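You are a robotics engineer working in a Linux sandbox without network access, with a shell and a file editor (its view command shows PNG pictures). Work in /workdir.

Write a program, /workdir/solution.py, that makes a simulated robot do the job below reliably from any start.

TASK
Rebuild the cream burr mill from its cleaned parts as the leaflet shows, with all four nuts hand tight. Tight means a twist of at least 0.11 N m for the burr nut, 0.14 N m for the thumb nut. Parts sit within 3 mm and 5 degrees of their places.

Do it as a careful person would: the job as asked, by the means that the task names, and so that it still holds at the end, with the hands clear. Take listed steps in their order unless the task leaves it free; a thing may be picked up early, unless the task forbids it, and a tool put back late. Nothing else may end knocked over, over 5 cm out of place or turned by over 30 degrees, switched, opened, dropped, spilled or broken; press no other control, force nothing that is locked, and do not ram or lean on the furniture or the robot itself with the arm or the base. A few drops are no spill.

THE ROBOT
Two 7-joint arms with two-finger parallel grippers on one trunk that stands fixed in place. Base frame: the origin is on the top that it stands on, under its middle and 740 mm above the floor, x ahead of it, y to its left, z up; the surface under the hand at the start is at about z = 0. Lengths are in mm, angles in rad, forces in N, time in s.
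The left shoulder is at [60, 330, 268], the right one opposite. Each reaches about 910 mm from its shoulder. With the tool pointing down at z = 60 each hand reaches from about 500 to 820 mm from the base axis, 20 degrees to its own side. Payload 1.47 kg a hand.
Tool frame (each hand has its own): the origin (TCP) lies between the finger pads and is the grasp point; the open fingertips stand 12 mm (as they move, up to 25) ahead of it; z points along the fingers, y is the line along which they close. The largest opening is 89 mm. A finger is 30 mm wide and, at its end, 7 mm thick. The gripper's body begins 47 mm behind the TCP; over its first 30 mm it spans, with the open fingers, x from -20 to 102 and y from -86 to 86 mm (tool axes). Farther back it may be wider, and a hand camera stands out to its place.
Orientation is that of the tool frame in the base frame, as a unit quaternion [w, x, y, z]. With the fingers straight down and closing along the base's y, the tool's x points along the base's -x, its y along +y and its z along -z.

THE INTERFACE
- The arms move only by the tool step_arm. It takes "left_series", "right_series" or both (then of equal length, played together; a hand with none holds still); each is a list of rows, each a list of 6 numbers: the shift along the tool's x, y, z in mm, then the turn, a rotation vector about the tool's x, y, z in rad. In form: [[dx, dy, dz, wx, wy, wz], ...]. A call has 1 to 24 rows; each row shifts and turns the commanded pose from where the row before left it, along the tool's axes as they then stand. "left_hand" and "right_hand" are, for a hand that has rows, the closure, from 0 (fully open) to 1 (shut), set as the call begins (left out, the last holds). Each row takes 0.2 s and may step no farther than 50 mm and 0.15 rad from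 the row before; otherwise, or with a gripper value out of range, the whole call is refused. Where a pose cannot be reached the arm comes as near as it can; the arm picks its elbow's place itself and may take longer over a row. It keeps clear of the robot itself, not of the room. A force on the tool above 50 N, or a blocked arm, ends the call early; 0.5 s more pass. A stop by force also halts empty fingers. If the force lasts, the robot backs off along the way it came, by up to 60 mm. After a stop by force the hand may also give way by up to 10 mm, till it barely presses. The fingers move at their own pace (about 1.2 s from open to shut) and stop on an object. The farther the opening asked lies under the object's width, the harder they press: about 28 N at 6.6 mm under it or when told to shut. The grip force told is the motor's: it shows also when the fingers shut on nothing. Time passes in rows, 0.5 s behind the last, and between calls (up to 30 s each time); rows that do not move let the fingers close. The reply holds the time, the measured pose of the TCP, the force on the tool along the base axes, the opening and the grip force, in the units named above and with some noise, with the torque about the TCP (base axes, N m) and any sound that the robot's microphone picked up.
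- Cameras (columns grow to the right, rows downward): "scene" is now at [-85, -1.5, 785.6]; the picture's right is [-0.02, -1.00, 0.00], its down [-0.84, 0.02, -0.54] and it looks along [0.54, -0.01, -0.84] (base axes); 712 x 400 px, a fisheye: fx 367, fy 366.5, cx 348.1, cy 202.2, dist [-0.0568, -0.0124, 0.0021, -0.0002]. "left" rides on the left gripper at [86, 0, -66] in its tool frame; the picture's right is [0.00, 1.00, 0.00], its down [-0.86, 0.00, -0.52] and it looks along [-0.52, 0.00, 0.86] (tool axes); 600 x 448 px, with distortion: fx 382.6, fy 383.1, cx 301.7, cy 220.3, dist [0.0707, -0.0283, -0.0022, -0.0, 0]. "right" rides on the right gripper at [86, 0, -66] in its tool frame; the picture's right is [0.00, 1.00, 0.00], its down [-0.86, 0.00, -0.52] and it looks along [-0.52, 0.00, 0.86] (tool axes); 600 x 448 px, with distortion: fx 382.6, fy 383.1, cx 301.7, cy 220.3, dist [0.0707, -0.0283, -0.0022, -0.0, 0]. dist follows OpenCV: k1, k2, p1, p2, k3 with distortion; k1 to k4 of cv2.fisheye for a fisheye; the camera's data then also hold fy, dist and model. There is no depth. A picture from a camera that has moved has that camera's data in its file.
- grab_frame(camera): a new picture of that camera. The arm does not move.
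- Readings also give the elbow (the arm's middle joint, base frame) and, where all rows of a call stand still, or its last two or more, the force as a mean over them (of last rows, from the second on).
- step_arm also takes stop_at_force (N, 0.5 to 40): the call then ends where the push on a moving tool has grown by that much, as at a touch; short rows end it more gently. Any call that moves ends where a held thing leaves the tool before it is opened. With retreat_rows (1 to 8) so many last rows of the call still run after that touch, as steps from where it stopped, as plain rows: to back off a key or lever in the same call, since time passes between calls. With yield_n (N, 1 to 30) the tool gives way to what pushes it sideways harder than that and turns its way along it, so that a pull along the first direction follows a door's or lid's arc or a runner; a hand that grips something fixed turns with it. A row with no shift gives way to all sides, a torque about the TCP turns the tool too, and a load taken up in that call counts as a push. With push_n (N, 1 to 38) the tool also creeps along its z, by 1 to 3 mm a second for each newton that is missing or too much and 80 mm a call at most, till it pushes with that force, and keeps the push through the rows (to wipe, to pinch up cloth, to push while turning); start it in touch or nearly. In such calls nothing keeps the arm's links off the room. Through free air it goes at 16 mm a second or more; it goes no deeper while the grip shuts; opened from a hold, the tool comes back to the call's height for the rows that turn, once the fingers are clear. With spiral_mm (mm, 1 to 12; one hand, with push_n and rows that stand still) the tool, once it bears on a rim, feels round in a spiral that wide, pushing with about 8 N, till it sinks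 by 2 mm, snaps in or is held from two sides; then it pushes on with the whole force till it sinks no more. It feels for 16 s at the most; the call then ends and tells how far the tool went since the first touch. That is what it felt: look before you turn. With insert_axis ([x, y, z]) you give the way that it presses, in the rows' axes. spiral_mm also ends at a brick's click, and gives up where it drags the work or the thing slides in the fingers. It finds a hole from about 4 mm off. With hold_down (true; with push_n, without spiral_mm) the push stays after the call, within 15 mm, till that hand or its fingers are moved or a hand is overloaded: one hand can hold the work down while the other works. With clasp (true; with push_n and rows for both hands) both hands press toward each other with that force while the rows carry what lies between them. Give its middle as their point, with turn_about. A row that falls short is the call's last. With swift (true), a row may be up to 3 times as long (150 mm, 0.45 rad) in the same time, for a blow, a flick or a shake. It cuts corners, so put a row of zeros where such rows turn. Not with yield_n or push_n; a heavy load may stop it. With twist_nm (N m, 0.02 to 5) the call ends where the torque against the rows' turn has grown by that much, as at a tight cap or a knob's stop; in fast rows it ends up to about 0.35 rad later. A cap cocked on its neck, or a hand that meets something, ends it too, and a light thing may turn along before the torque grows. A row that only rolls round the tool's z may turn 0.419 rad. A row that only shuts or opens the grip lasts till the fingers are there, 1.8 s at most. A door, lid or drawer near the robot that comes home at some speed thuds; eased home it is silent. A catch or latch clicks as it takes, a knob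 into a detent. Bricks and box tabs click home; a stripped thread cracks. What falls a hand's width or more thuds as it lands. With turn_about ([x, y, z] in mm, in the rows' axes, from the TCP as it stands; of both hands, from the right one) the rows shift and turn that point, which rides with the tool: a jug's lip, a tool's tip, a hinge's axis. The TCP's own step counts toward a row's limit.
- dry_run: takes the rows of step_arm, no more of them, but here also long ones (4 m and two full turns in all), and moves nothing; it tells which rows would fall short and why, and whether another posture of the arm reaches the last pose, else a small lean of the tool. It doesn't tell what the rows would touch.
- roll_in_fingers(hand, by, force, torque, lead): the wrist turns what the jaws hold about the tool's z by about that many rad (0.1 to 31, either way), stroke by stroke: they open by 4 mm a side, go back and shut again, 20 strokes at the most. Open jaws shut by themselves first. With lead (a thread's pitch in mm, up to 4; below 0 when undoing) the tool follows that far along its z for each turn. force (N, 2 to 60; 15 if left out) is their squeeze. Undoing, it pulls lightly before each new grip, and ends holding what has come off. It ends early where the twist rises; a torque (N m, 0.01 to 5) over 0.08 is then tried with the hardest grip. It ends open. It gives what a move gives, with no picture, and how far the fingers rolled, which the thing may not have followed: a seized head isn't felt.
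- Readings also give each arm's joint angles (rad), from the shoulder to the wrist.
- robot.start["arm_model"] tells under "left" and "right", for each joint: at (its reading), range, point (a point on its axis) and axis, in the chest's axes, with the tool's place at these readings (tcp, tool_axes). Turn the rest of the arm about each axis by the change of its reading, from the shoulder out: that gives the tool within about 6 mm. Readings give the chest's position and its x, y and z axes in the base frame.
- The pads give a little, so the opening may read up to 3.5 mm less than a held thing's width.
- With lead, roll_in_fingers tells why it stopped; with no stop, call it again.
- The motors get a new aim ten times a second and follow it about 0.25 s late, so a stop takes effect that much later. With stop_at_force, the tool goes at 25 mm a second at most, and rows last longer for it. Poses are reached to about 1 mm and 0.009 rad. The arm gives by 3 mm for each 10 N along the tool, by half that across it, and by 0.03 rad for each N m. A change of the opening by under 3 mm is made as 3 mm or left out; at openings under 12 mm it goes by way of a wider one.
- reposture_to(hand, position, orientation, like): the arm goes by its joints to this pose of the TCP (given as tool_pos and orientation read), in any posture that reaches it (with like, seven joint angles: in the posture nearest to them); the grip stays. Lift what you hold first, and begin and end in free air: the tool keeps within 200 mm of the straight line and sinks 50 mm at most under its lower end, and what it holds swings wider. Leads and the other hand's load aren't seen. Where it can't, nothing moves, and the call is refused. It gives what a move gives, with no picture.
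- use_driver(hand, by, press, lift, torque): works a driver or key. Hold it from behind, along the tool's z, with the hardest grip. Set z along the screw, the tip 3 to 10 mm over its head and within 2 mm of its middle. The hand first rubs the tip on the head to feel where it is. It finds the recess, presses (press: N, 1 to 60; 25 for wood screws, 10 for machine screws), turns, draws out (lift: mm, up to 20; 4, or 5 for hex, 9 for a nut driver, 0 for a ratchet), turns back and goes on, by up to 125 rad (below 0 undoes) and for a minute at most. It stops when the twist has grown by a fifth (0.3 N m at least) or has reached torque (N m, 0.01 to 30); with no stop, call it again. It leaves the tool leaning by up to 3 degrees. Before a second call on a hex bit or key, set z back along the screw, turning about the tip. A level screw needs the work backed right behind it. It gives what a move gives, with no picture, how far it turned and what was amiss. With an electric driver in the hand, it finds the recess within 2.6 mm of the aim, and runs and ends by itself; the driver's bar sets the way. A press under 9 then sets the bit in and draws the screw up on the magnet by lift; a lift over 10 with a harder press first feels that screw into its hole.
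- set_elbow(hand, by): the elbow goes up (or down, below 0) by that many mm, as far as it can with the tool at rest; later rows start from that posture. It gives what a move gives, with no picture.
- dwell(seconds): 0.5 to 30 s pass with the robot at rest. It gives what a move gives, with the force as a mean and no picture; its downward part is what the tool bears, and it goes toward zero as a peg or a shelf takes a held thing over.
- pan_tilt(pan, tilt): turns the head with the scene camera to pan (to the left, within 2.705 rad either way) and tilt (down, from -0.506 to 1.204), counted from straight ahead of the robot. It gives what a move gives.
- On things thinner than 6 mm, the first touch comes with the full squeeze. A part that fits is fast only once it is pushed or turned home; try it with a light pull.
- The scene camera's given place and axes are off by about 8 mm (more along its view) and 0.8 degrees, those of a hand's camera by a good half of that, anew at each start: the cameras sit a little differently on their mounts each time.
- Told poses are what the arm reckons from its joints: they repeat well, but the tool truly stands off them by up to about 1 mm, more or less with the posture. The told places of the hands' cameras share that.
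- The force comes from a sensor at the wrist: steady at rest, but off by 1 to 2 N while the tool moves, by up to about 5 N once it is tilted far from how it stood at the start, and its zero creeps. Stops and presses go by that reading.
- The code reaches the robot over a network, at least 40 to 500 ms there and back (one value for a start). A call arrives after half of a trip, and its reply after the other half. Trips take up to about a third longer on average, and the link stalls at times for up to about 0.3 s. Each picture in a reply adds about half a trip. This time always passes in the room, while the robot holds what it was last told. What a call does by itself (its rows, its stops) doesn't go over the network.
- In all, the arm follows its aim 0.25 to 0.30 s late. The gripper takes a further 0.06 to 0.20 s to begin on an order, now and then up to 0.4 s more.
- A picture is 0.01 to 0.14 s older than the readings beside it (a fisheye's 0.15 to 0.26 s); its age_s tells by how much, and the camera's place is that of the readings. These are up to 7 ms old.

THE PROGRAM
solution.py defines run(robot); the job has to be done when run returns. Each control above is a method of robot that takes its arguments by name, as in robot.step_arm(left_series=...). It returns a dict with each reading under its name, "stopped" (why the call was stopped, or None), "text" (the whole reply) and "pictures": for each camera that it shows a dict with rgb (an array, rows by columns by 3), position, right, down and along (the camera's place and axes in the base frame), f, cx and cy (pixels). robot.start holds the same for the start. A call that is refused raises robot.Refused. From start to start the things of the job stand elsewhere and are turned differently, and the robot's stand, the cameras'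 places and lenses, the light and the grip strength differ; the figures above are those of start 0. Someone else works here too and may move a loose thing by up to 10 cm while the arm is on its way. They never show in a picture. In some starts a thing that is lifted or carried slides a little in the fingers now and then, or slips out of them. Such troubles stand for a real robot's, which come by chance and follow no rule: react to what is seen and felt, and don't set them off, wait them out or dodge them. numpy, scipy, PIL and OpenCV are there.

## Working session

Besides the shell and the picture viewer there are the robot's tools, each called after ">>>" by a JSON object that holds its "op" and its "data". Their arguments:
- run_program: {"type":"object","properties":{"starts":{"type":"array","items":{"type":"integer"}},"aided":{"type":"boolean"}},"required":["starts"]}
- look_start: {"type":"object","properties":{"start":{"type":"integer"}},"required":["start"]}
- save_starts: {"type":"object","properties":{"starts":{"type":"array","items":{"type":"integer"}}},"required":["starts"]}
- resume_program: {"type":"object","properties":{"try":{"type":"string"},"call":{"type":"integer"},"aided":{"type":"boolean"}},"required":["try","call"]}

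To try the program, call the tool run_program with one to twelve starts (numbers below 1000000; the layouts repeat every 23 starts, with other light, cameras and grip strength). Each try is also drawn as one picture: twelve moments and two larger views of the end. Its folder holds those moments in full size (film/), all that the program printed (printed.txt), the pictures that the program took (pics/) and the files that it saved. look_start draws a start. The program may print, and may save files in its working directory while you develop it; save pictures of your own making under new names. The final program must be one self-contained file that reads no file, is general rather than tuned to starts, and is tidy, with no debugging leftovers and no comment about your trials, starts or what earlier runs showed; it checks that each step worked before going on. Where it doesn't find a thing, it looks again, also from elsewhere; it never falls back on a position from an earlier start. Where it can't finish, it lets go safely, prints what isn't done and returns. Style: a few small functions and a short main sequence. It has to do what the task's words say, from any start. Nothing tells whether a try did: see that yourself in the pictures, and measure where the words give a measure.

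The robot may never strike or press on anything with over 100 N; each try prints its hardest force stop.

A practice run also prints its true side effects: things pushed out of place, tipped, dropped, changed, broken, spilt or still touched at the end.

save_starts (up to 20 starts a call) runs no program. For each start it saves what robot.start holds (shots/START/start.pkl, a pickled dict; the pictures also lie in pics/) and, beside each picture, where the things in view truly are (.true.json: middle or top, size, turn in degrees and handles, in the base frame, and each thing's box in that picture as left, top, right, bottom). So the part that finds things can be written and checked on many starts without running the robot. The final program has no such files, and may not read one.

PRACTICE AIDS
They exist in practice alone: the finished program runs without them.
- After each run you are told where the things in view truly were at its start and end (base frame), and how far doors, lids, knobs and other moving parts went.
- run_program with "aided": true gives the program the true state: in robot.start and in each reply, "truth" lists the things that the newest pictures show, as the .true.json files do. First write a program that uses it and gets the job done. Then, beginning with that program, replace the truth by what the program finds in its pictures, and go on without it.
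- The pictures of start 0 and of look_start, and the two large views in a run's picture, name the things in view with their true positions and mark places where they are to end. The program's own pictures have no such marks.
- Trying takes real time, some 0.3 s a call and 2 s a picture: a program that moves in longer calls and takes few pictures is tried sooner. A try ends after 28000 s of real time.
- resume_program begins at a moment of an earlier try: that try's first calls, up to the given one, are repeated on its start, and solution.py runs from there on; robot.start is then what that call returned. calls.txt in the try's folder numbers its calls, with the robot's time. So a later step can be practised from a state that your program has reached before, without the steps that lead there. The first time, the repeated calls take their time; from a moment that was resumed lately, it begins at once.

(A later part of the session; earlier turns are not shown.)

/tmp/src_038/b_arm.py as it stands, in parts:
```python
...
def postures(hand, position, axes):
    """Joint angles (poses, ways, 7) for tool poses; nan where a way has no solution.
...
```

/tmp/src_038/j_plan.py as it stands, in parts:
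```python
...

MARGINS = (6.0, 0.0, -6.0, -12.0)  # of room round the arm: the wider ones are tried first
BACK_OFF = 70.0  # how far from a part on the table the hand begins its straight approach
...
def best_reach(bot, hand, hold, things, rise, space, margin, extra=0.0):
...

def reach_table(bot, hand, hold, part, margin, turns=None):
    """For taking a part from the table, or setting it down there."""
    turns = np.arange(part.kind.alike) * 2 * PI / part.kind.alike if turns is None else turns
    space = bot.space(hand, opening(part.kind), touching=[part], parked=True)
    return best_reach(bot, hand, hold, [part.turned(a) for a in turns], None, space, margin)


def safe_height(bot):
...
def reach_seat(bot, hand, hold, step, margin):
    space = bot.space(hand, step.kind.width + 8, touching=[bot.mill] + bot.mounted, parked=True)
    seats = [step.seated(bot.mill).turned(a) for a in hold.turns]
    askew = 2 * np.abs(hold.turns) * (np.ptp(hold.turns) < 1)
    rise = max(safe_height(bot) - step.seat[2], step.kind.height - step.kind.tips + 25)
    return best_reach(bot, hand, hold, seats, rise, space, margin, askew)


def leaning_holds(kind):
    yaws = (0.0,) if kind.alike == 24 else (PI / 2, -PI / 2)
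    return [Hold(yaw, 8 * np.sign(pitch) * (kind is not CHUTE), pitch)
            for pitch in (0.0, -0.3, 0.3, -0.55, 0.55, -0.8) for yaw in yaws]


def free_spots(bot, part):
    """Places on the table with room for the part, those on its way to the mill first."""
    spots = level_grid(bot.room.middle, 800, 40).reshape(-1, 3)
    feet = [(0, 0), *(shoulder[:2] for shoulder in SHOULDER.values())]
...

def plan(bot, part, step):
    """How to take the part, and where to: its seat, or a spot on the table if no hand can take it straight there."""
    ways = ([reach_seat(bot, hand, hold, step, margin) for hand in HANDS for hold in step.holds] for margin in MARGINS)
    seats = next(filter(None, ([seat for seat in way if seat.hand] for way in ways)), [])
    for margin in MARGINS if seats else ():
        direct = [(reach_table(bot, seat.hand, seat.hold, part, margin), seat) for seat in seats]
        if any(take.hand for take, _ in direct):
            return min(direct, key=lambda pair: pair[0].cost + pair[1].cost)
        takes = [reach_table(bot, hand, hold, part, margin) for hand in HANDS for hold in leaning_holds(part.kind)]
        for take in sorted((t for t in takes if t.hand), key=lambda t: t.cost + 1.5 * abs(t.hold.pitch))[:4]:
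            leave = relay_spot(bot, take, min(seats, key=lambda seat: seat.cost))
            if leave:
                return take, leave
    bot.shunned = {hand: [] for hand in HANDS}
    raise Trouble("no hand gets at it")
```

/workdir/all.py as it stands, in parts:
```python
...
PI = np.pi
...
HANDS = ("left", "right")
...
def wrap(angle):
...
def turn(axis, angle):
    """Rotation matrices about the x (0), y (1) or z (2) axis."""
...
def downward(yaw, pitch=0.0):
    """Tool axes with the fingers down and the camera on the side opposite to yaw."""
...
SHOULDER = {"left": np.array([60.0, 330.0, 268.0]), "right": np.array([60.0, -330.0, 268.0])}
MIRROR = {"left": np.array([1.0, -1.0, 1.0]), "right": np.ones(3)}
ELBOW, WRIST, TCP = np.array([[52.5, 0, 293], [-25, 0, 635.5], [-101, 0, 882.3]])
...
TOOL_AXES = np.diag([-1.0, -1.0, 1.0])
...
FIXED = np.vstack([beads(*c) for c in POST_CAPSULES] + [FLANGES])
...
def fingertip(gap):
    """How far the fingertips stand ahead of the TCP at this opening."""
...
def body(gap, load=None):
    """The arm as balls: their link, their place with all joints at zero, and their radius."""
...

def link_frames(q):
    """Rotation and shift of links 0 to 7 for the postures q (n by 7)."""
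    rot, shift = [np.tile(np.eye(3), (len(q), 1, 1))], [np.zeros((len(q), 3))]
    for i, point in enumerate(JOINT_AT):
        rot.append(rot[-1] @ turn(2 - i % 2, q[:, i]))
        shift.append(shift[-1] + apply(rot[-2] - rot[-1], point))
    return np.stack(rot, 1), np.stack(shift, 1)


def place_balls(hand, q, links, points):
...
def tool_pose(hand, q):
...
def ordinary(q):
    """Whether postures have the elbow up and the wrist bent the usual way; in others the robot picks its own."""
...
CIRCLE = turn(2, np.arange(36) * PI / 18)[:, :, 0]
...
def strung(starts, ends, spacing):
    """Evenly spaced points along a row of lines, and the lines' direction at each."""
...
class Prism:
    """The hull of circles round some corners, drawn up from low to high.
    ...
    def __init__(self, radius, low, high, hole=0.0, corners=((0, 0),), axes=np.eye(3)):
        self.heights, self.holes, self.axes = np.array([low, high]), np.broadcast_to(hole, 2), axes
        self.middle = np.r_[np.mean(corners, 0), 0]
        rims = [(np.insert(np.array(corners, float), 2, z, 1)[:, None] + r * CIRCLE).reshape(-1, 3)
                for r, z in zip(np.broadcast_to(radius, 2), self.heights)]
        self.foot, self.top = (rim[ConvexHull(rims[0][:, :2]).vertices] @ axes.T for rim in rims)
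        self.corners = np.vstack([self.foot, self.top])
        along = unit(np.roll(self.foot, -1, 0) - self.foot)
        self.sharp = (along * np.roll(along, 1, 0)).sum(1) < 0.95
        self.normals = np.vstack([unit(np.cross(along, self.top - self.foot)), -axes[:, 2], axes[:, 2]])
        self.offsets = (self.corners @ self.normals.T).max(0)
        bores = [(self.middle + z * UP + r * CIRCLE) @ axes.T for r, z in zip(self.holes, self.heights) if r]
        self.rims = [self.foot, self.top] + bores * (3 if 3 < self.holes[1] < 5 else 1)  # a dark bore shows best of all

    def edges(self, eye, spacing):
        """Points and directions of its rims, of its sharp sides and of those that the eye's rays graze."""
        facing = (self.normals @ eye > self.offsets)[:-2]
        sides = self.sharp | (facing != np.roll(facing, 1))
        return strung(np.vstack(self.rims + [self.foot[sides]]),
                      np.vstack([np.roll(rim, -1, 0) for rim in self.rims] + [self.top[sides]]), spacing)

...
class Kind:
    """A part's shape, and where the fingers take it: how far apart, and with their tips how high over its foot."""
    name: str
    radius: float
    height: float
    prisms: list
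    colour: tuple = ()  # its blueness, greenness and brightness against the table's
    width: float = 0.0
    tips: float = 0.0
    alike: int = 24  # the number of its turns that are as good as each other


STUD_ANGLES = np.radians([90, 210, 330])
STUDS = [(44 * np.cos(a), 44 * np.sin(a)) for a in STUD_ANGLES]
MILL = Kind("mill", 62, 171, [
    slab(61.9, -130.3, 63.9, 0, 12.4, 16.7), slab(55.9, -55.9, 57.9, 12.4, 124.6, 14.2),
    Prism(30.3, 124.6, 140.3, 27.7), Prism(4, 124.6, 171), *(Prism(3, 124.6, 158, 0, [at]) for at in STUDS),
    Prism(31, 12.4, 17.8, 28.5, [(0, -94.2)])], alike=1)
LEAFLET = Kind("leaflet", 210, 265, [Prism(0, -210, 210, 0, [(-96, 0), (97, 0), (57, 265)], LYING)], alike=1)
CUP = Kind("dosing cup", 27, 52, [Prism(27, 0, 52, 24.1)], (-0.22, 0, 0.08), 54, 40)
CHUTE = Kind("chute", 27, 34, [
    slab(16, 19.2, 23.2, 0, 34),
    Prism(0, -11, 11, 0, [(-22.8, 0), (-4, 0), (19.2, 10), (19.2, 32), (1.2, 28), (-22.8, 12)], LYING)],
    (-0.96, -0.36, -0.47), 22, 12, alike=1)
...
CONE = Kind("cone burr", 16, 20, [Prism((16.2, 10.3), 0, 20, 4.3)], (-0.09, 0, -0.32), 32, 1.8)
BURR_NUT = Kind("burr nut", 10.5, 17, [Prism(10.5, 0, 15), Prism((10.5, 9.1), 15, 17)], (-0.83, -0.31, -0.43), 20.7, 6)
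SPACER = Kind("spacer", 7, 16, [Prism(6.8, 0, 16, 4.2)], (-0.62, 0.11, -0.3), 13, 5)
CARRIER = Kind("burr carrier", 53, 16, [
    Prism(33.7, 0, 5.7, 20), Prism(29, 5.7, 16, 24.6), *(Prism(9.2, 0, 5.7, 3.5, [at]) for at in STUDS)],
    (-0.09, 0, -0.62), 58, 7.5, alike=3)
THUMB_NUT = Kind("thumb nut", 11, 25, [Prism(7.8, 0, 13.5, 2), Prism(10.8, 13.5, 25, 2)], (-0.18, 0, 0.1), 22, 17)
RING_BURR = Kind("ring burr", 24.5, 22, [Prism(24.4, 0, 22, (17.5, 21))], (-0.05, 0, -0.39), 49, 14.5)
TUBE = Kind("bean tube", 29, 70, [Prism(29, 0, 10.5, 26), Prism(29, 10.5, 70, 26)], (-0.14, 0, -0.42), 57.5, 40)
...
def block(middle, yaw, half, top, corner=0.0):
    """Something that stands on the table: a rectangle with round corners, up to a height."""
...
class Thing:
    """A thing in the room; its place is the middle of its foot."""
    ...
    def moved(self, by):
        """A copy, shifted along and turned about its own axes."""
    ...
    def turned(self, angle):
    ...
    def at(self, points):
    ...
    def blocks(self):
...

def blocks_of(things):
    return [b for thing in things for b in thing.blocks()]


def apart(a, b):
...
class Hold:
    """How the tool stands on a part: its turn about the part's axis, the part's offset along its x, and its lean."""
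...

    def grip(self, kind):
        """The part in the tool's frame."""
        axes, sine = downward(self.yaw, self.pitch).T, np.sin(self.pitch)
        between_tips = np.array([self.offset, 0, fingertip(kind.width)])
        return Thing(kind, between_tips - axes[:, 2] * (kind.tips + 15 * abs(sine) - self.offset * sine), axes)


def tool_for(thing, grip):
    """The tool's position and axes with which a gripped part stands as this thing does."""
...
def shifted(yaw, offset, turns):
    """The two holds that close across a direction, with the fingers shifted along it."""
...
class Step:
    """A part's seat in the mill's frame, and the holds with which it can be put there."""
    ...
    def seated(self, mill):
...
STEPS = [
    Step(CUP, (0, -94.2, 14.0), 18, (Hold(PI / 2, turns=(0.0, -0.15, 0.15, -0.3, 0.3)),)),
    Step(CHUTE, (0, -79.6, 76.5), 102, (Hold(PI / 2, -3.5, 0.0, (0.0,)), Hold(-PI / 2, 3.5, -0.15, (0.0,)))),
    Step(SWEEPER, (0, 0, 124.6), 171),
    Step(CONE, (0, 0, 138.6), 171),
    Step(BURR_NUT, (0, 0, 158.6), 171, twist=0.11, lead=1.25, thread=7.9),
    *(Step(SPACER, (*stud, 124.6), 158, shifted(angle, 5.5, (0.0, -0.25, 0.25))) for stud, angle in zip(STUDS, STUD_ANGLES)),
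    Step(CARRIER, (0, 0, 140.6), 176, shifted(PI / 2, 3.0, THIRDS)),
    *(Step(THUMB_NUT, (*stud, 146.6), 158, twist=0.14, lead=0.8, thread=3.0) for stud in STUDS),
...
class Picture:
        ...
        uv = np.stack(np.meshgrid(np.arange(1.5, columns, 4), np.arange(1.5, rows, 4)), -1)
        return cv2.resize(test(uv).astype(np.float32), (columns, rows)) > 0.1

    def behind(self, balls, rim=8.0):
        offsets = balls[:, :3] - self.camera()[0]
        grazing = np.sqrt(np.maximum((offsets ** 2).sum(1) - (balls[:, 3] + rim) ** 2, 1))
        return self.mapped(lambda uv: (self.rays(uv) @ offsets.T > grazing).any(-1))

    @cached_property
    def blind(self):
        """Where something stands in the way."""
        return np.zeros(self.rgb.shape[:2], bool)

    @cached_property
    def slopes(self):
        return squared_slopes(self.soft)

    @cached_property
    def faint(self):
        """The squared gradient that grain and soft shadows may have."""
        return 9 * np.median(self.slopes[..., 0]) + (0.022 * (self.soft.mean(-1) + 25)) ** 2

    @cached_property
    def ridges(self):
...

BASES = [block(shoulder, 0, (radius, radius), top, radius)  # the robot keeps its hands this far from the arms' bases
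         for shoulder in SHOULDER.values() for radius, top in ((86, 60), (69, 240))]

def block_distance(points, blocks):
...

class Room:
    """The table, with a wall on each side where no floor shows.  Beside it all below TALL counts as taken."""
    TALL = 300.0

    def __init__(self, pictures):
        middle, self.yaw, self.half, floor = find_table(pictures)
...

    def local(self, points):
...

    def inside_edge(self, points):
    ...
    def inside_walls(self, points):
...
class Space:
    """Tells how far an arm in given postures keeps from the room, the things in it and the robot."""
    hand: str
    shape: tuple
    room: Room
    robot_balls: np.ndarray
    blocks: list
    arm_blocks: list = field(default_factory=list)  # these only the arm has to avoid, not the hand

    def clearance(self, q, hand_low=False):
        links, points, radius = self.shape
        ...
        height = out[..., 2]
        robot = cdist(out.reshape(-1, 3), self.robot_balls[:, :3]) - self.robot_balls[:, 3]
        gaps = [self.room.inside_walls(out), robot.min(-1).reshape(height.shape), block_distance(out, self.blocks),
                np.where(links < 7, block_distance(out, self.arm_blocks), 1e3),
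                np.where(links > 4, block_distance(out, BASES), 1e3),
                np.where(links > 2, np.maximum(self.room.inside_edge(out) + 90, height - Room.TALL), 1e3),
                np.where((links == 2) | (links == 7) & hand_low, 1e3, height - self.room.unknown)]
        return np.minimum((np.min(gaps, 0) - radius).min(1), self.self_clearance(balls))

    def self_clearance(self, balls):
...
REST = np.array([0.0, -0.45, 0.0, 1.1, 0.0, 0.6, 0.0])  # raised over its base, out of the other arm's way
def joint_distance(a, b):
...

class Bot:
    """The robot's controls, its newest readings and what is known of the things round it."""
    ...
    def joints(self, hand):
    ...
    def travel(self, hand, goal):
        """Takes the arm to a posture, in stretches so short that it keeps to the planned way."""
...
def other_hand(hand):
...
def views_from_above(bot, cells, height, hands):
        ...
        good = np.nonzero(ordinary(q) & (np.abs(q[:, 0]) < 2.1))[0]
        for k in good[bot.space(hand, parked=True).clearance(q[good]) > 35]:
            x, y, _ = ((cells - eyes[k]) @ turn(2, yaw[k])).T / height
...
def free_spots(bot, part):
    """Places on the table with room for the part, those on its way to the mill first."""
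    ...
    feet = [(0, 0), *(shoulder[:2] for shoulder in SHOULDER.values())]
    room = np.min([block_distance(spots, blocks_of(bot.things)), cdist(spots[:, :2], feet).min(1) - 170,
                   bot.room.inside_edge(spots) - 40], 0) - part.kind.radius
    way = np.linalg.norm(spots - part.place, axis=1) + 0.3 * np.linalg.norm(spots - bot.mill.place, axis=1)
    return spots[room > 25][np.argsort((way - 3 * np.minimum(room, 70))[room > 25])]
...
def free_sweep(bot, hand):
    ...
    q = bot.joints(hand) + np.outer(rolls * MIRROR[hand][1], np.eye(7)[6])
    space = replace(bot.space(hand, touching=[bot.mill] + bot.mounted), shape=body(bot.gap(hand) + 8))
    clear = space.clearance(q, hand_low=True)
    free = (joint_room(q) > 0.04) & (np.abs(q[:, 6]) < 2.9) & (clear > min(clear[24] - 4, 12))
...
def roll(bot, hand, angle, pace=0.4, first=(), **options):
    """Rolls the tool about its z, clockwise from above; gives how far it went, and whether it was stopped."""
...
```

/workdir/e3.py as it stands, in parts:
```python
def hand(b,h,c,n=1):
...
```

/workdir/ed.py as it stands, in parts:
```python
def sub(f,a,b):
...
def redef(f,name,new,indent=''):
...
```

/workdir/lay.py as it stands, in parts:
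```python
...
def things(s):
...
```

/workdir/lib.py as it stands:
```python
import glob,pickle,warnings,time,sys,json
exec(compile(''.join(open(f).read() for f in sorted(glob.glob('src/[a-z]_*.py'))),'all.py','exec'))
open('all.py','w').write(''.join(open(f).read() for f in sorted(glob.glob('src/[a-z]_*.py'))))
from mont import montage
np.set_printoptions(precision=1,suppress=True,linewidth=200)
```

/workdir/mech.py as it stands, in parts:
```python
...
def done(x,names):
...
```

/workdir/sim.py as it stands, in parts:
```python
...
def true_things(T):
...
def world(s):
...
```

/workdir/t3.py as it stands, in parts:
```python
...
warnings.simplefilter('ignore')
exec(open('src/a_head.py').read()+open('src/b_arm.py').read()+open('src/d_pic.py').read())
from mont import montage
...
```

```bash
cd /workdir; python3 - <<'E'
from sim import *
from lay import things
for a in range(0,17):
    try: B=true_things(things(a+23))
    except Exception as e: print(a,e);continue
    A=true_things(DB[a]);print(a,[float(np.round(min(apart(t,u) for u in A if u.kind is t.kind),0)) for t in B])
E
```

```text
0 [0.0, 0.0, 0.0, 0.0, 0.0, 0.0, 0.0, 0.0, 0.0, 0.0, 0.0, 0.0, 0.0, 0.0, 0.0, 0.0]
1 [0.0, 0.0, 0.0, 0.0, 0.0, 0.0, 0.0, 0.0, 0.0, 0.0, 0.0, 0.0, 0.0, 0.0]
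2 [0.0, 0.0, 0.0, 0.0, 0.0, 0.0, 0.0, 0.0, 0.0, 0.0, 0.0, 0.0, 0.0, 0.0, 0.0, 0.0]
3 [0.0, 0.0, 0.0, 0.0, 1.0, 0.0, 0.0, 0.0, 0.0, 1.0, 0.0, 0.0, 0.0, 0.0, 0.0, 0.0]
4 [0.0, 0.0, 0.0, 0.0, 0.0, 0.0, 0.0, 0.0, 0.0, 0.0, 0.0, 0.0, 0.0, 0.0, 0.0]
5 [0.0, 0.0, 0.0, 0.0, 0.0, 0.0, 0.0, 0.0, 0.0, 0.0, 0.0, 0.0, 0.0, 0.0, 0.0, 0.0]
6 [0.0, 0.0, 0.0, 0.0, 0.0, 0.0, 0.0, 0.0, 0.0, 0.0, 0.0, 0.0, 0.0, 0.0, 0.0, 0.0]
7 [1.0, 0.0, 0.0, 0.0, 0.0, 0.0, 1.0, 0.0, 0.0, 0.0, 1.0, 0.0, 0.0]
8 [0.0, 0.0, 0.0, 0.0, 0.0, 0.0, 0.0, 0.0, 0.0, 0.0, 0.0, 0.0, 0.0, 0.0]
9 [0.0, 0.0, 0.0, 0.0, 0.0, 0.0, 0.0, 0.0, 0.0, 0.0, 0.0, 0.0, 0.0, 0.0, 0.0, 0.0]
10 [0.0, 0.0, 0.0, 0.0, 0.0, 0.0, 0.0, 0.0, 0.0, 0.0, 0.0, 0.0, 0.0, 0.0, 0.0]
11 [0.0, 0.0, 0.0, 0.0, 0.0, 0.0, 0.0, 0.0, 0.0, 0.0, 0.0, 0.0, 0.0, 0.0, 0.0, 0.0]
12 [0.0, 0.0, 0.0, 0.0, 0.0, 0.0, 0.0, 0.0, 0.0, 0.0, 0.0, 0.0, 0.0, 0.0, 0.0]
13 [0.0, 0.0, 0.0, 0.0, 0.0, 0.0, 0.0, 0.0, 0.0, 0.0, 0.0, 0.0, 0.0, 0.0, 0.0, 0.0]
14 [0.0, 0.0, 0.0, 0.0, 0.0, 0.0, 0.0, 0.0, 0.0, 0.0, 0.0, 0.0, 0.0, 0.0]
15 [1.0, 0.0, 0.0, 0.0, 0.0, 0.0, 0.0, 0.0, 0.0, 0.0, 0.0, 0.0, 0.0, 0.0, 0.0, 1.0]
16 [0.0, 0.0, 0.0, 0.0, 0.0, 0.0, 0.0, 0.0, 0.0, 0.0, 0.0, 0.0, 0.0, 0.0]
```

```bash
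cd /workdir; cp -r src /tmp/src_pre40; cat > /tmp/e1.py <<'E'
from ed import *
# ---- arm
sub('b','''def link_frames(q):''','''def berth(gap):
    """Balls round the hand, with all joints at zero, that the robot itself keeps off its arms' bases and shoulders."""
    half = np.array([(106, 18, -86, 21), (-42, 10, -101, 39), (0, 43 + 0.31 * gap, -55, 37),
                     (-3, 5 + gap / 2, 7, 30), (8, 21, -172, 54)])
    balls = np.vstack([half, half * (1, -1, 1, 1)])
    return np.full(len(balls), 7), TCP + balls[:, :3] @ TOOL_AXES, balls[:, 3]


def link_frames(q):''')
# ---- room
sub('e','''BASES = [block(shoulder, 0, (radius, radius), top, radius)  # the robot keeps its hands this far from the arms' bases
         for shoulder in SHOULDER.values() for radius, top in ((86, 60), (69, 240))]''',
'''BASES = [block(shoulder, 0, (radius, radius), top, radius)
         for shoulder in SHOULDER.values() for radius, top in ((63, 66), (49, 315))]''')
sub('e','''    shape: tuple
    room: Room
    robot_balls: np.ndarray
''','''    gap: float
    load: list
    room: Room
    other_arm: np.ndarray
''')
sub('e','''    def clearance(self, q, hand_low=False):''','''    @cached_property
    def shape(self):
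        return body(self.gap, self.load)

    def from_arm(self, points):
        return (cdist(points.reshape(-1, 3), self.other_arm[:, :3]) - self.other_arm[:, 3]).min(1).reshape(points.shape[:-1])

    def clearance(self, q, hand_low=False):''')
sub('e','''        robot = cdist(out.reshape(-1, 3), self.robot_balls[:, :3]) - self.robot_balls[:, 3]
        gaps = [self.room.inside_walls(out), robot.min(-1).reshape(height.shape), block_distance(out, self.blocks),
''','''        gaps = [self.room.inside_walls(out), ball_distance(out, self.other_arm) - 5, ball_distance(out, FIXED),
                block_distance(out, self.blocks),
''')
sub('e','''np.where(links > 4, block_distance(out, BASES), 1e3),''','''np.where(np.isin(links, (5, 6)), block_distance(out, BASES) - 20, 1e3),''')
sub('e','''        return np.minimum((np.min(gaps, 0) - radius).min(1), self.self_clearance(balls))
''','''        return np.min([(np.min(gaps, 0) - radius).min(1), self.self_clearance(balls), self.berth_clearance(q)], 0)

    def berth_clearance(self, q):
        links, points, radius = berth(self.gap)
        balls = place_balls(self.hand, q, links, points)
        return (np.minimum(block_distance(balls, BASES), ball_distance(balls, self.other_arm) + 5) - radius).min(1)
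''')
redef('e','from_arm','','    ')
sub('e','''class Room:''','''def ball_distance(points, balls):
    return (cdist(points.reshape(-1, 3), balls[:, :3]) - balls[:, 3]).min(1).reshape(points.shape[:-1])


class Room:''')
# ---- bot
redef('f','space','''
    def space(self, hand, gap=None, touching=(), work=None):
        """The room for one arm; its hand may come close to the things that it is to be touching.

        With a point to work at, the other arm is taken to be parked for that.
        """
        other, grip = other_hand(hand), self.grips[hand]
        load = grip and [[*grip.middle, np.hypot(grip.kind.radius, grip.kind.height / 2)]]
        others = [thing for thing in self.things if all(apart(thing, t) > 1 for t in touching)]
        return Space(hand, self.gap(hand) if gap is None else gap, load, self.room,
                     self.balls(other, posture=None if work is None else self.rest(other, work)),
                     blocks_of(others), blocks_of(touching))
''','    ')
redef('f','rest','''
    def rest(self, hand, work):
        """A posture raised over the arm's base; with work close to that, one with its shoulder turned away."""
        to_middle, to_work = ((point - SHOULDER[hand]) * MIRROR[hand] for point in (self.room.middle, work))
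        if np.hypot(*to_work[:2]) < 300:
            for angle in wrap(np.arctan2(to_work[1], to_work[0]) + np.array([1.3, 0.9, 1.7, 0.5, 2.1, 0.1, 2.5, -0.3])):
                q = np.r_[angle, REST[1:]]
                if abs(angle) < 2.2 and self.room.inside_walls(tool_pose(hand, q)[0]) > 110:
                    return q
        return np.r_[np.arctan2(to_middle[1], to_middle[0]), REST[1:]]
''','    ')
redef('f','park','''
    def park(self, hand, work=FAR):
        if joint_distance(self.joints(hand), self.rest(hand, work)) > 0.25:
            self.travel(hand, self.rest(hand, work))
''','    ')
sub('f','''class Bot:''','''FAR = np.array([1e3, 0.0, 0.0])


class Bot:''')
sub('h','bot.space(hand, parked=True)','bot.space(hand, work=FAR)')
sub('k','''    space = replace(bot.space(hand, touching=[bot.mill] + bot.mounted), shape=body(bot.gap(hand) + 8))
    clear = space.clearance(q, hand_low=True)''','''    clear = bot.space(hand, bot.gap(hand) + 8, [bot.mill] + bot.mounted).clearance(q, hand_low=True)''')
# ---- parts
sub('c','''        self.heights, self.holes, self.axes = np.array([low, high]), np.broadcast_to(hole, 2), axes
        self.middle = np.r_[np.mean(corners, 0), 0]
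''','''        self.heights, self.holes, self.axes = np.array([low, high]), np.broadcast_to(hole, 2), axes
        self.radius, self.centres, self.middle = radius, np.array(corners), np.r_[np.mean(corners, 0), 0]
''')
sub('c','''    def edges(self, eye, spacing):''','''    def placed(self, place, axes):
        """A copy that is turned to these axes and then shifted."""
        x, y, z = place @ axes @ self.axes
        return Prism(self.radius, *(self.heights + z), self.holes, self.centres + (x, y), axes @ self.axes)

    def edges(self, eye, spacing):''')
sub('c','''    alike: int = 24  # the number of its turns that are as good as each other
''','''    alike: int = 24  # the number of its turns that are as good as each other
    fallen: "Thing" = None  # for a part on its side: the part itself, in this kind's frame

    @property
    def proper(self):
        return self.fallen.kind if self.fallen else self
''')
sub('c','''    Prism(31, 12.4, 17.8, 28.5, [(0, -94.2)])], alike=1)''','''    Prism(31, 12.4, 17.8, 28.5, [(0, -94.2)])], width=60.6, tips=129, alike=1)''')
sub('c','Prism(10.5, 0, 15), Prism((10.5, 9.1), 15, 17)','Prism(10.5, 0, 14.3), Prism((10.5, 9.1), 14.3, 17)')
sub('c','''def blocks_of(things):''','''def on_its_side(kind, slope=0.0):
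    """A round part lying with its foot toward +y."""
    axes = turn(0, PI / 2 + slope)
    corners = np.vstack([prism.corners for prism in kind.prisms]) @ axes.T
    place = np.array([0, kind.height / 2, -corners[:, 2].min()])
    return Kind(kind.name, np.hypot(kind.radius, kind.height / 2), np.ptp(corners[:, 2]),
                [prism.placed(place, axes) for prism in kind.prisms], kind.colour, kind.width,
                max(kind.radius - 15, 0.5), 2 if kind is SPACER else 1, Thing(kind, place, axes))


FALLEN = {kind: on_its_side(kind) for kind in (CUP, BURR_NUT, SPACER, THUMB_NUT, RING_BURR, TUBE)}
FALLEN[CONE] = on_its_side(CONE, 0.29)


def blocks_of(things):''')
sub('c','''
    def grip(self, kind):
        """The part in the tool's frame."""
        axes, sine = downward(self.yaw, self.pitch).T, np.sin(self.pitch)
        between_tips = np.array([self.offset, 0, fingertip(kind.width)])
        return Thing(kind, between_tips - axes[:, 2] * (kind.tips + 15 * abs(sine) - self.offset * sine), axes)
''','''    width: float = 0.0  # this and the tips' height where they are not those of the part's kind
    tips: float = 0.0

    def gap(self, kind):
        return self.width or kind.width

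    def grip(self, kind):
        """The part in the tool's frame."""
        axes, sine = downward(self.yaw, self.pitch).T, np.sin(self.pitch)
        between_tips = np.array([self.offset, 0, fingertip(self.gap(kind))])
        return Thing(kind, between_tips - axes[:, 2] * ((self.tips or kind.tips) + 15 * abs(sine) - self.offset * sine), axes)
''')
sub('c','Step(CARRIER, (0, 0, 140.6), 176,','Step(CARRIER, (0, 0, 140.6), 158,')
# ---- plan
sub('j','MARGINS = (6.0, 0.0, -6.0, -12.0)','MARGINS = (6.0, 0.0, -6.0)')
redef('j','opening','''
def opening(width):
    return min(width + 18, 89)
''')
redef('j','reach_table','''
def reach_table(bot, hand, hold, part, margin, turns=None):
    """For taking a part from the table, or setting it down there."""
    turns = np.arange(part.kind.alike) * 2 * PI / part.kind.alike if turns is None else turns
    space = bot.space(hand, opening(hold.gap(part.kind) if hold else bot.gap(hand)), [part], part.place)
    return best_reach(bot, hand, hold, [part.turned(a) for a in turns], None, space, margin)
''')
sub('j','''    space = bot.space(hand, step.kind.width + 8, touching=[bot.mill] + bot.mounted, parked=True)
    seats = [step.seated(bot.mill).turned(a) for a in hold.turns]
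''','''    seats = [step.seated(bot.mill).turned(a) for a in hold.turns]
    space = bot.space(hand, step.kind.width + 8, [bot.mill] + bot.mounted, seats[0].place)
''')
redef('j','leaning_holds','''
def leaning_holds(kind):
    """Holds for a part that is only to be moved on the table; the chute may also be taken by its ends."""
    pitches = (0.0, -0.3, 0.3, -0.55, 0.55, -0.8)
    yaws = (0.0,) if kind.alike == 24 else (PI / 2, -PI / 2)
    holds = [Hold(yaw, 8 * np.sign(pitch) * (kind is not CHUTE), pitch) for pitch in pitches for yaw in yaws]
    return holds + [Hold(yaw, 8 * np.sign(pitch), pitch, width=46, tips=1)
                    for pitch in pitches for yaw in (0.0, PI) if kind is CHUTE]
''')
sub('j','''def plan(bot, part, step):''','''def cheapest(reaches):
    """The best of the reaches that are found with the widest margin; reaches is a function of that."""
    for margin in MARGINS:
        found = [reach for reach in reaches(margin) if reach.hand]
        if found:
            return sorted(found, key=lambda reach: reach.cost + 1.5 * abs(reach.hold.pitch))
    return []


def seat_reaches(bot, step):
    return cheapest(lambda margin: [reach_seat(bot, hand, hold, step, margin) for hand in HANDS for hold in step.holds])


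def table_reaches(bot, part, holds):
    return cheapest(lambda margin: [reach_table(bot, hand, hold, part, margin) for hand in HANDS for hold in holds])


def plan(bot, part, step):''')
sub('j','''    ways = ([reach_seat(bot, hand, hold, step, margin) for hand in HANDS for hold in step.holds] for margin in MARGINS)
    seats = next(filter(None, ([seat for seat in way if seat.hand] for way in ways)), [])
''','''    seats = seat_reaches(bot, step)
''')
open('src/j_plan.py','a').write('''def crowding(mill):
    """How much too close the mill's seats stand to an arm's base; in front of the mill the hand needs most room."""
    seats, bases = mill.at([step.seat for step in STEPS]), np.array(list(SHOULDER.values()))
    return (np.where(seats[:, 2] < 100, 175, 150) - cdist(seats[:, :2], bases[:, :2]).min(1)).max()


def roomier_place(bot):
    """The mill, shifted by a little so that it is least crowded and keeps clear of the other things."""
    foot = MILL.prisms[0].foot
    outline, others = strung(foot, np.roll(foot, -1, 0), 5)[0], blocks_of([bot.leaflet] + bot.loose)
    needed = min(block_distance(bot.mill.at(outline), others).min(), 35)
    places = [bot.mill.moved(np.r_[reach * way, 0, 0, 0]) for reach in (0, 20, 30, 40) for way in CIRCLE]
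    return min((mill for mill in places if block_distance(mill.at(outline), others).min() >= needed), key=crowding)


''')
E
python3 /tmp/e1.py 2>&1 | tail -3; PYTHONPATH=. python3 /tmp/e1.py; tail -c 300 src/j_plan.py; grep -n "no hand gets at it" -A6 src/j_plan.py
```

```text
e)
    needed = min(block_distance(bot.mill.at(outline), others).min(), 35)
    places = [bot.mill.moved(np.r_[reach * way, 0, 0, 0]) for reach in (0, 20, 30, 40) for way in CIRCLE]
    return min((mill for mill in places if block_distance(mill.at(outline), others).min() >= needed), key=crowding)


114:    raise Trouble("no hand gets at it")
115-
116-
117-def crowding(mill):
118-    """How much too close the mill's seats stand to an arm's base; in front of the mill the hand needs most room."""
119-    seats, bases = mill.at([step.seat for step in STEPS]), np.array(list(SHOULDER.values()))
120-    return (np.where(seats[:, 2] < 100, 175, 150) - cdist(seats[:, :2], bases[:, :2]).min(1)).max()Traceback (most recent call last):
  File "/tmp/e1.py", line 13, in <module>
    sub('e','''BASES = [block(shoulder, 0, (radius, radius), top, radius)  # the robot keeps its hands this far from the arms' bases
    ~~~^^^^^^^^^^^^^^^^^^^^^^^^^^^^^^^^^^^^^^^^^^^^^^^^^^^^^^^^^^^^^^^^^^^^^^^^^^^^^^^^^^^^^^^^^^^^^^^^^^^^^^^^^^^^^^^^^^^^^^^^^^^^^
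             for shoulder in SHOULDER.values() for radius, top in ((86, 60), (69, 240))]''',
             ^^^^^^^^^^^^^^^^^^^^^^^^^^^^^^^^^^^^^^^^^^^^^^^^^^^^^^^^^^^^^^^^^^^^^^^^^^^^^^^
    '''BASES = [block(shoulder, 0, (radius, radius), top, radius)
    ^^^^^^^^^^^^^^^^^^^^^^^^^^^^^^^^^^^^^^^^^^^^^^^^^^^^^^^^^^^^^
             for shoulder in SHOULDER.values() for radius, top in ((63, 66), (49, 315))]''')
             ^^^^^^^^^^^^^^^^^^^^^^^^^^^^^^^^^^^^^^^^^^^^^^^^^^^^^^^^^^^^^^^^^^^^^^^^^^^^^^^
  File "/workdir/ed.py", line 3, in sub
    s=open(f).read();assert s.count(a)==1,(f,a,s.count(a));open(f,'w').write(s.replace(a,b))
                            ^^^^^^^^^^^^^
AssertionError: ('/workdir/src/e_room.py', "BASES = [block(shoulder, 0, (radius, radius), top, radius)  # the robot keeps its hands this far from the arms' bases\n         for shoulder in SHOULDER.values() for radius, top in ((86, 60), (69, 240))]", 0)
```

```bash
cd /workdir; python3 - <<'E'
s=open('src/b_arm.py').read();i=s.index('def berth');j=s.index('def berth',i+5);s=s[:i]+s[j:];open('src/b_arm.py','w').write(s);print(s.count('def berth'))
E
cat > f2.py <<'E'
from sim import *
from multiprocessing import Pool
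def one(s):
    bot=world(s);out=[];t0=time.time();hs=''
    if len(bot.loose)!=15: return
    if crowding(bot.mill)>0:
        m=roomier_place(bot);r=table_reaches(bot,bot.mill,[h for a in STUD_ANGLES for h in shifted(a,5.,(0.,))])
        out.append(f'SHIFT {crowding(bot.mill):.0f}->{crowding(m):.0f} {m.place-bot.mill.place} {[(x.hand[0],round(x.cost,1)) for x in r]}');bot.mill=m
    for st in STEPS:
        part=min((p for p in bot.loose if p.kind is st.kind),key=lambda p:apart(p,bot.mill))
        def cl(r,seat):
            if seat: sp=bot.space(r.hand,st.kind.width+8,[bot.mill]+bot.mounted,r.thing.place)
            else: sp=bot.space(r.hand,opening(r.hold.gap(st.kind)),[part],part.place)
            q=postures(r.hand,*tool_for(r.thing,r.hold.grip(st.kind)))[0];q=q[np.nanargmin(joint_distance(q,r.posture))][None]
            c,b=sp.clearance(q,True)[0],sp.berth_clearance(q)[0]
            if c<6: out.append(f'<{st.kind.name[:5]} {"seat" if seat else "pick"} clear {c:.0f} berth {b:.0f}>')
        try:
            take,leave=plan(bot,part,st);cl(take,0)
            if leave.thing.place[2]==0:
                out.append(f'{st.kind.name[:5]}:{take.hand[0]} p{take.hold.pitch}{"X" if take.hold.width else ""} c{take.cost:.1f}')
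                part.place,part.axes=leave.thing.place,leave.thing.axes;take,leave=plan(bot,part,st);assert leave.thing.place[2]>0
            hs+=take.hand[0];cl(leave,1)
            if take.cost+leave.cost>3.2: out.append(f'[{st.kind.name[:5]} {take.cost:.1f}+{leave.cost:.1f}]')
        except Trouble as e: out.append(f'!!{st.kind.name}');hs+='!'
        bot.loose.remove(part);bot.done.append(st)
    print(s,hs,' '.join(out),f'{time.time()-t0:.0f}s',flush=True)
if __name__=='__main__': Pool(2).map(one,[int(a) for a in sys.argv[1:]] or range(23),1)
E
time python3 f2.py
```

```text
1
0 rrllllrrrllrrrl <sweep pick clear 4 berth 4> sweep:l p0.3 c1.8 cone :l p-0.3 c0.9 stopp:r p0.55 c1.0 11s
1 llllllllrrlrrlr <chute pick clear -2 berth -2> chute:r p0.55X c2.6 sweep:r p0.55 c1.5 space:r p0.3 c0.7 space:r p0.55 c0.7 11s
2 lllllrlrrrrrlrr space:r p0.55 c1.4 ring :l p-0.3 c0.5 7s
3 rrlllrrrrrrrrll space:r p0.3 c1.3 8s
4 lllllllrlrrrrlr sweep:l p0.3 c1.7 5s
5 r!rrlllrlrlrlrl SHIFT 52->52 [0. 0. 0.] [('r', np.float64(0.2)), ('r', np.float64(0.2)), ('r', np.float64(0.2)), ('r', np.float64(0.3)), ('r', np.float64(0.3)), ('r', np.float64(1.1)), ('l', np.float64(2.6)), ('l', np.float64(2.6)), ('l', np.float64(2.7)), ('l', np.float64(2.7))] <dosin seat clear -0 berth -0> !!chute cone :r p0.55 c1.6 [burr  2.0+2.5] space:l p0.0 c0.3 thumb:l p0.3 c0.5 thumb:l p0.0 c0.3 11s
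6 rlllrllrrrrlrlr dosin:l p0.55 c0.6 [chute 2.4+0.9] burr :l p0.3 c0.4 8s
7 lrlllrrrrlllrll thumb:l p0.3 c0.8 7s
9 rrrrr!rlr!rlrrr SHIFT 38->38 [0. 0. 0.] [('r', np.float64(0.8)), ('r', np.float64(1.4))] sweep:l p0.0 c1.0 !!spacer space:l p0.0 c0.3 burr :l p0.0 c0.4 !!thumb nut ring :l p0.0 c0.2 7s
8 lrrrr!rllrlllrl cone :r p-0.3 c0.8 !!spacer <thumb pick clear 5 berth 45> thumb:l p0.55 c1.4 15s
10 rrlllrrrrrrrlll  5s
11 lllllllrllrrrrr chute:l p0.0 c1.1 cone :r p0.55 c1.9 burr :r p0.55 c2.0 burr :r p0.3 c0.9 8s
12 llrlrrllrlllllr stopp:l p0.55 c0.7 6s
13 lllrlrrrrrrrlrr space:l p0.3 c1.3 ring :r p0.3 c0.6 6s
14 lllllrlrlrrrllr chute:r p0.3X c1.6 ring :r p0.55 c0.4 6s
15 lllllrrrllrrlrl chute:l p0.3 c0.9 burr :l p0.55 c1.2 6s
16 rlrrlrrrrrllrrl sweep:l p0.55 c0.7 space:l p0.55 c0.8 bean :l p0.3 c0.8 9s
17 lrllrllllllllll  6s
18 lllllllrllrrrlr cone :l p0.55 c2.0 space:r p0.55 c0.9 8s
19 rllllllllllrlll stopp:l p0.55 c0.8 6s
21 lllrlllrlllllll  4s
20 rrrllrrrrllrrrr thumb:r p0.55 c1.3 bean :l p0.55 c1.3 stopp:l p0.3 c0.9 10s
22 lllllllllllllll SHIFT 12->9 [-17.3  10.    0. ] [('l', np.float64(0.3)), ('l', np.float64(0.6)), ('l', np.float64(0.7)), ('l', np.float64(1.2)), ('l', np.float64(1.2))] space:r p0.0 c0.3 thumb:l p-0.3 c0.6 thumb:r p0.0 c0.4 7s
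real	1m29.149s
user	2m42.946s
sys	0m8.642s
```

```bash
cd /workdir; cat > q21.py <<'E'
from sim import *
ims=[]
for s in map(int,sys.argv[1:]):
    b=world(s);im=np.full((500,500,3),255,np.uint8);c=b.mill.place[:2]
    f=lambda p:(int(250-(p[1]-c[1])*.9),int(250-(p[0]-c[0])*.9))
    for t in b.things:
        for pr in t.kind.prisms: cv2.polylines(im,[cv2.convexHull(np.array([f(p) for p in t.at(pr.corners)]))],True,(0,0,0))
        cv2.putText(im,t.kind.name[:6],f(t.place),0,.4,(255,0,0))
    for S in SHOULDER.values(): cv2.circle(im,f(S),int(63*.9),(0,0,255));cv2.circle(im,f(S),int(150*.9),(200,200,255))
    cv2.circle(im,f((0,0)),46,(0,0,255));r=b.room
    cv2.polylines(im,[np.array([f(r.middle+turn(2,r.yaw)@np.r_[r.half*k,0]) for k in ((1,1),(1,-1),(-1,-1),(-1,1))])],True,(0,160,0))
    cv2.putText(im,str(s),(5,20),0,.7,(0,0,0));ims.append(im)
cv2.imwrite('v/lay.png',np.vstack([np.hstack(ims[:2]),np.hstack(ims[2:4])]))
E
python3 q21.py 5 9 22 8
```

```text
(no output)
```

View /workdir/v/lay.png

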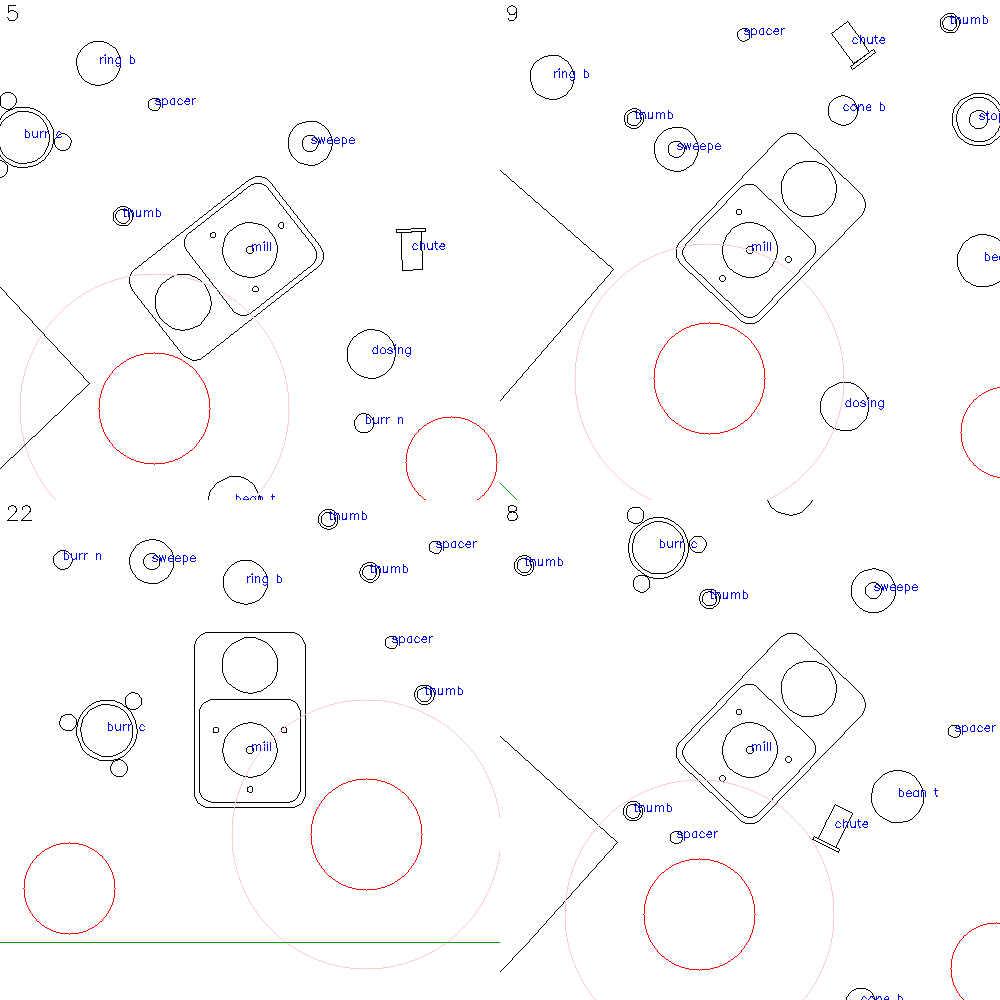

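```bash
cd /workdir; cat > q22.py <<'E'
from sim import *
def best(b,part,holds):
    out=[]
    for hand in HANDS:
        for hold in holds:
            sp=b.space(hand,opening(hold.gap(part.kind)),[part],part.place);g=hold.grip(part.kind)
            P,A=(np.array(x) for x in zip(*(tool_for(part.turned(a),g) for a in np.arange(48)*PI/24)))
            q=postures(hand,P,A);q2=postures(hand,P-70*A[:,:,2],A);ok=ordinary(q)&ordinary(q2)
            if ok.any():
                c=np.minimum(sp.clearance(q[ok],True),sp.clearance(q2[ok],True));k=c.argmax()
                out.append((round(c[k],1),round(sp.berth_clearance(q[ok][k][None])[0],1),hand[0],hold.pitch,hold.offset,int(np.nonzero(ok)[0][k]*7.5)))
    return sorted(out)[::-1][:4]
holds=[Hold(0,o*np.sign(p),p) for p in (0.3,.55,.7,-.3,-.55,-.8,-1.) for o in (8,)]
b=world(8);part=min((t for t in b.loose if t.kind is SPACER),key=lambda t:np.linalg.norm(t.place-SHOULDER['left']))
np.set_printoptions(legacy='1.25')
print(best(b,part,holds))
tn=min((t for t in b.loose if t.kind is THUMB_NUT),key=lambda t:apart(t,part));b.loose.remove(tn);print(best(b,part,holds))
m=b.mill
for a in (-90,-60,-30,0):
    b.mill=replace(m,place=m.place+40*turn(2,np.radians(a))[:,0]);print(a,best(b,part,holds))
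b.loose.append(tn);b.mill=replace(m,place=m.place+40*turn(2,np.radians(-30))[:,0]);print(best(b,part,holds))
E
python3 q22.py
```

```text
[(1.7, 1.9, 'l', -1.0, -8.0, 120), (-4.3, -4.3, 'l', 0.7, 8.0, 292), (-6.3, -4.6, 'l', 0.55, 8.0, 285), (-11.1, -11.1, 'r', 0.3, 8.0, 262)]
[(1.9, 1.9, 'l', -1.0, -8.0, 120), (-4.3, -4.3, 'l', 0.7, 8.0, 292), (-6.3, -4.6, 'l', 0.55, 8.0, 285), (-11.1, -11.1, 'r', 0.3, 8.0, 262)]
-90 [(9.9, 9.9, 'l', -1.0, -8.0, 97), (1.0, 1.0, 'l', 0.7, 8.0, 277), (-1.9, -1.9, 'l', 0.55, 8.0, 277), (-8.8, -8.8, 'r', 0.55, 8.0, 255)]
-60 [(9.9, 9.9, 'l', -1.0, -8.0, 97), (1.0, 1.0, 'l', 0.7, 8.0, 277), (-1.9, -1.9, 'l', 0.55, 8.0, 277), (-8.8, -8.8, 'r', 0.55, 8.0, 255)]
-30 [(9.4, 9.9, 'l', -1.0, -8.0, 97), (1.0, 1.0, 'l', 0.7, 8.0, 277), (-1.9, -1.9, 'l', 0.55, 8.0, 277), (-8.8, -8.8, 'r', 0.55, 8.0, 255)]
0 [(6.8, 7.4, 'l', -1.0, -8.0, 105), (0.8, 1.0, 'l', 0.7, 8.0, 277), (-1.9, -1.9, 'l', 0.55, 8.0, 277), (-11.1, -11.1, 'r', 0.3, 8.0, 262)]
[(1.7, 1.9, 'l', -1.0, -8.0, 120), (1.0, 1.0, 'l', 0.7, 8.0, 277), (-1.9, -1.9, 'l', 0.55, 8.0, 277), (-8.8, -8.8, 'r', 0.55, 8.0, 255)]
```

```bash
cd /workdir; cat > /tmp/e2.py <<'E'
from ed import *
redef('j','leaning_holds','''
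def leaning_holds(kind):
    """Holds for a part that is only to be moved on the table; the chute may also be taken by its ends."""
    pitches = (0.0, -0.3, 0.3, -0.55, 0.55, -0.8, -1.0)
    yaws, tips = (0.0,) if kind.alike == 24 else (PI / 2, -PI / 2), 1.5 * (kind in (SPACER, BURR_NUT))
    holds = [Hold(yaw, 8 * np.sign(pitch) * (kind is not CHUTE), pitch, tips=tips) for pitch in pitches for yaw in yaws]
    return holds + [Hold(yaw, 8 * np.sign(pitch), pitch, width=46, tips=1)
                    for pitch in pitches[1:5] for yaw in (0.0, PI) if kind is CHUTE]
''')
sub('j','''    room = np.min([block_distance(spots, blocks_of(bot.things)), cdist(spots[:, :2], feet).min(1) - 170,
                   bot.room.inside_edge(spots) - 40], 0) - part.kind.radius
''','''    room = np.min([block_distance(spots, blocks_of(bot.things)), block_distance(spots, bot.mill.blocks()) - 55,
                   cdist(spots[:, :2], feet).min(1) - 170, bot.room.inside_edge(spots) - 40], 0) - part.kind.radius
''')
redef('j','roomier_place','''
def distance_from(mill, things):
    foot = MILL.prisms[0].foot
    return block_distance(mill.at(strung(foot, np.roll(foot, -1, 0), 5)[0]), blocks_of(things)).min()


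def roomier_place(bot):
    """The mill, shifted by a little so that it is less crowded; if it can be, where no part is in its way."""
    places = [bot.mill.moved(np.r_[40 * way, 0, 0, 0]) for way in CIRCLE]
    places = [mill for mill in places if distance_from(mill, [bot.leaflet]) > 25 and np.linalg.norm(mill.place) > 200]
    return min(places, key=lambda mill: crowding(mill) + 8 * (distance_from(mill, bot.loose) < 30), default=bot.mill)
''')
sub('j','''def crowding(mill):''','''MILL_HOLDS = [hold for angle in STUD_ANGLES for hold in shifted(angle, 5.0, (0.0,))]  # by its ring, between the studs


def crowding(mill):''')
s=open('f2.py').read()
s=s.replace("r=table_reaches(bot,bot.mill,[h for a in STUD_ANGLES for h in shifted(a,5.,(0.,))])","r=table_reaches(bot,bot.mill,MILL_HOLDS)[:2]\n        for p in bot.loose:\n            if distance_from(m,[p])<30: t=table_reaches(bot,p,leaning_holds(p.kind))[0];out.append(f'aside {p.kind.name} {t.cost:.1f} {t.hold.pitch}');p.place=free_spots(bot,p)[0]")
open('f2.py','w').write(s)
E
PYTHONPATH=. python3 /tmp/e2.py; python3 f2.py 5 9 22 8 1 14
```

```text
9 rllrrrrllrrllrr aside sweeper wheel 1.0 0.0 aside cone burr 0.5 0.0 SHIFT 38->-2 [39.9 -2.8  0. ] [('r', np.float64(0.8)), ('r', np.float64(1.4))] space:l p0.0 c0.3 space:l p0.0 c0.3 thumb:l p0.0 c0.2 11s
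5 rrrrlllrlllrlrl aside sweeper wheel 0.7 0.0 aside thumb nut 0.5 0.3 SHIFT 52->12 [39.1 -8.3  0. ] [('r', np.float64(0.2)), ('r', np.float64(0.2))] cone :r p0.55 c1.6 space:l p0.0 c0.3 thumb:l p0.0 c0.3 12s
22 llllllrlllrllll aside burr carrier 0.3 0.0 aside ring burr 0.2 0.0 SHIFT 12->-28 [13.7 37.6  0. ] [('l', np.float64(0.3)), ('l', np.float64(0.6))] thumb:l p-0.3 c0.6 7s
8 lrrrrrrllrlllrl cone :r p-0.3 c0.8 <space pick clear -1 berth 2> space:l p-1.0 c2.8 thumb:l p-1.0 c2.5 17s
1 llllllllrrlrrlr <chute pick clear -2 berth -2> chute:r p0.55X c2.6 sweep:r p0.55 c1.5 space:r p0.3 c0.7 space:r p0.55 c0.7 11s
14 lllllrlrlrrrllr chute:r p0.3X c1.6 ring :r p0.55 c0.4 6s
```

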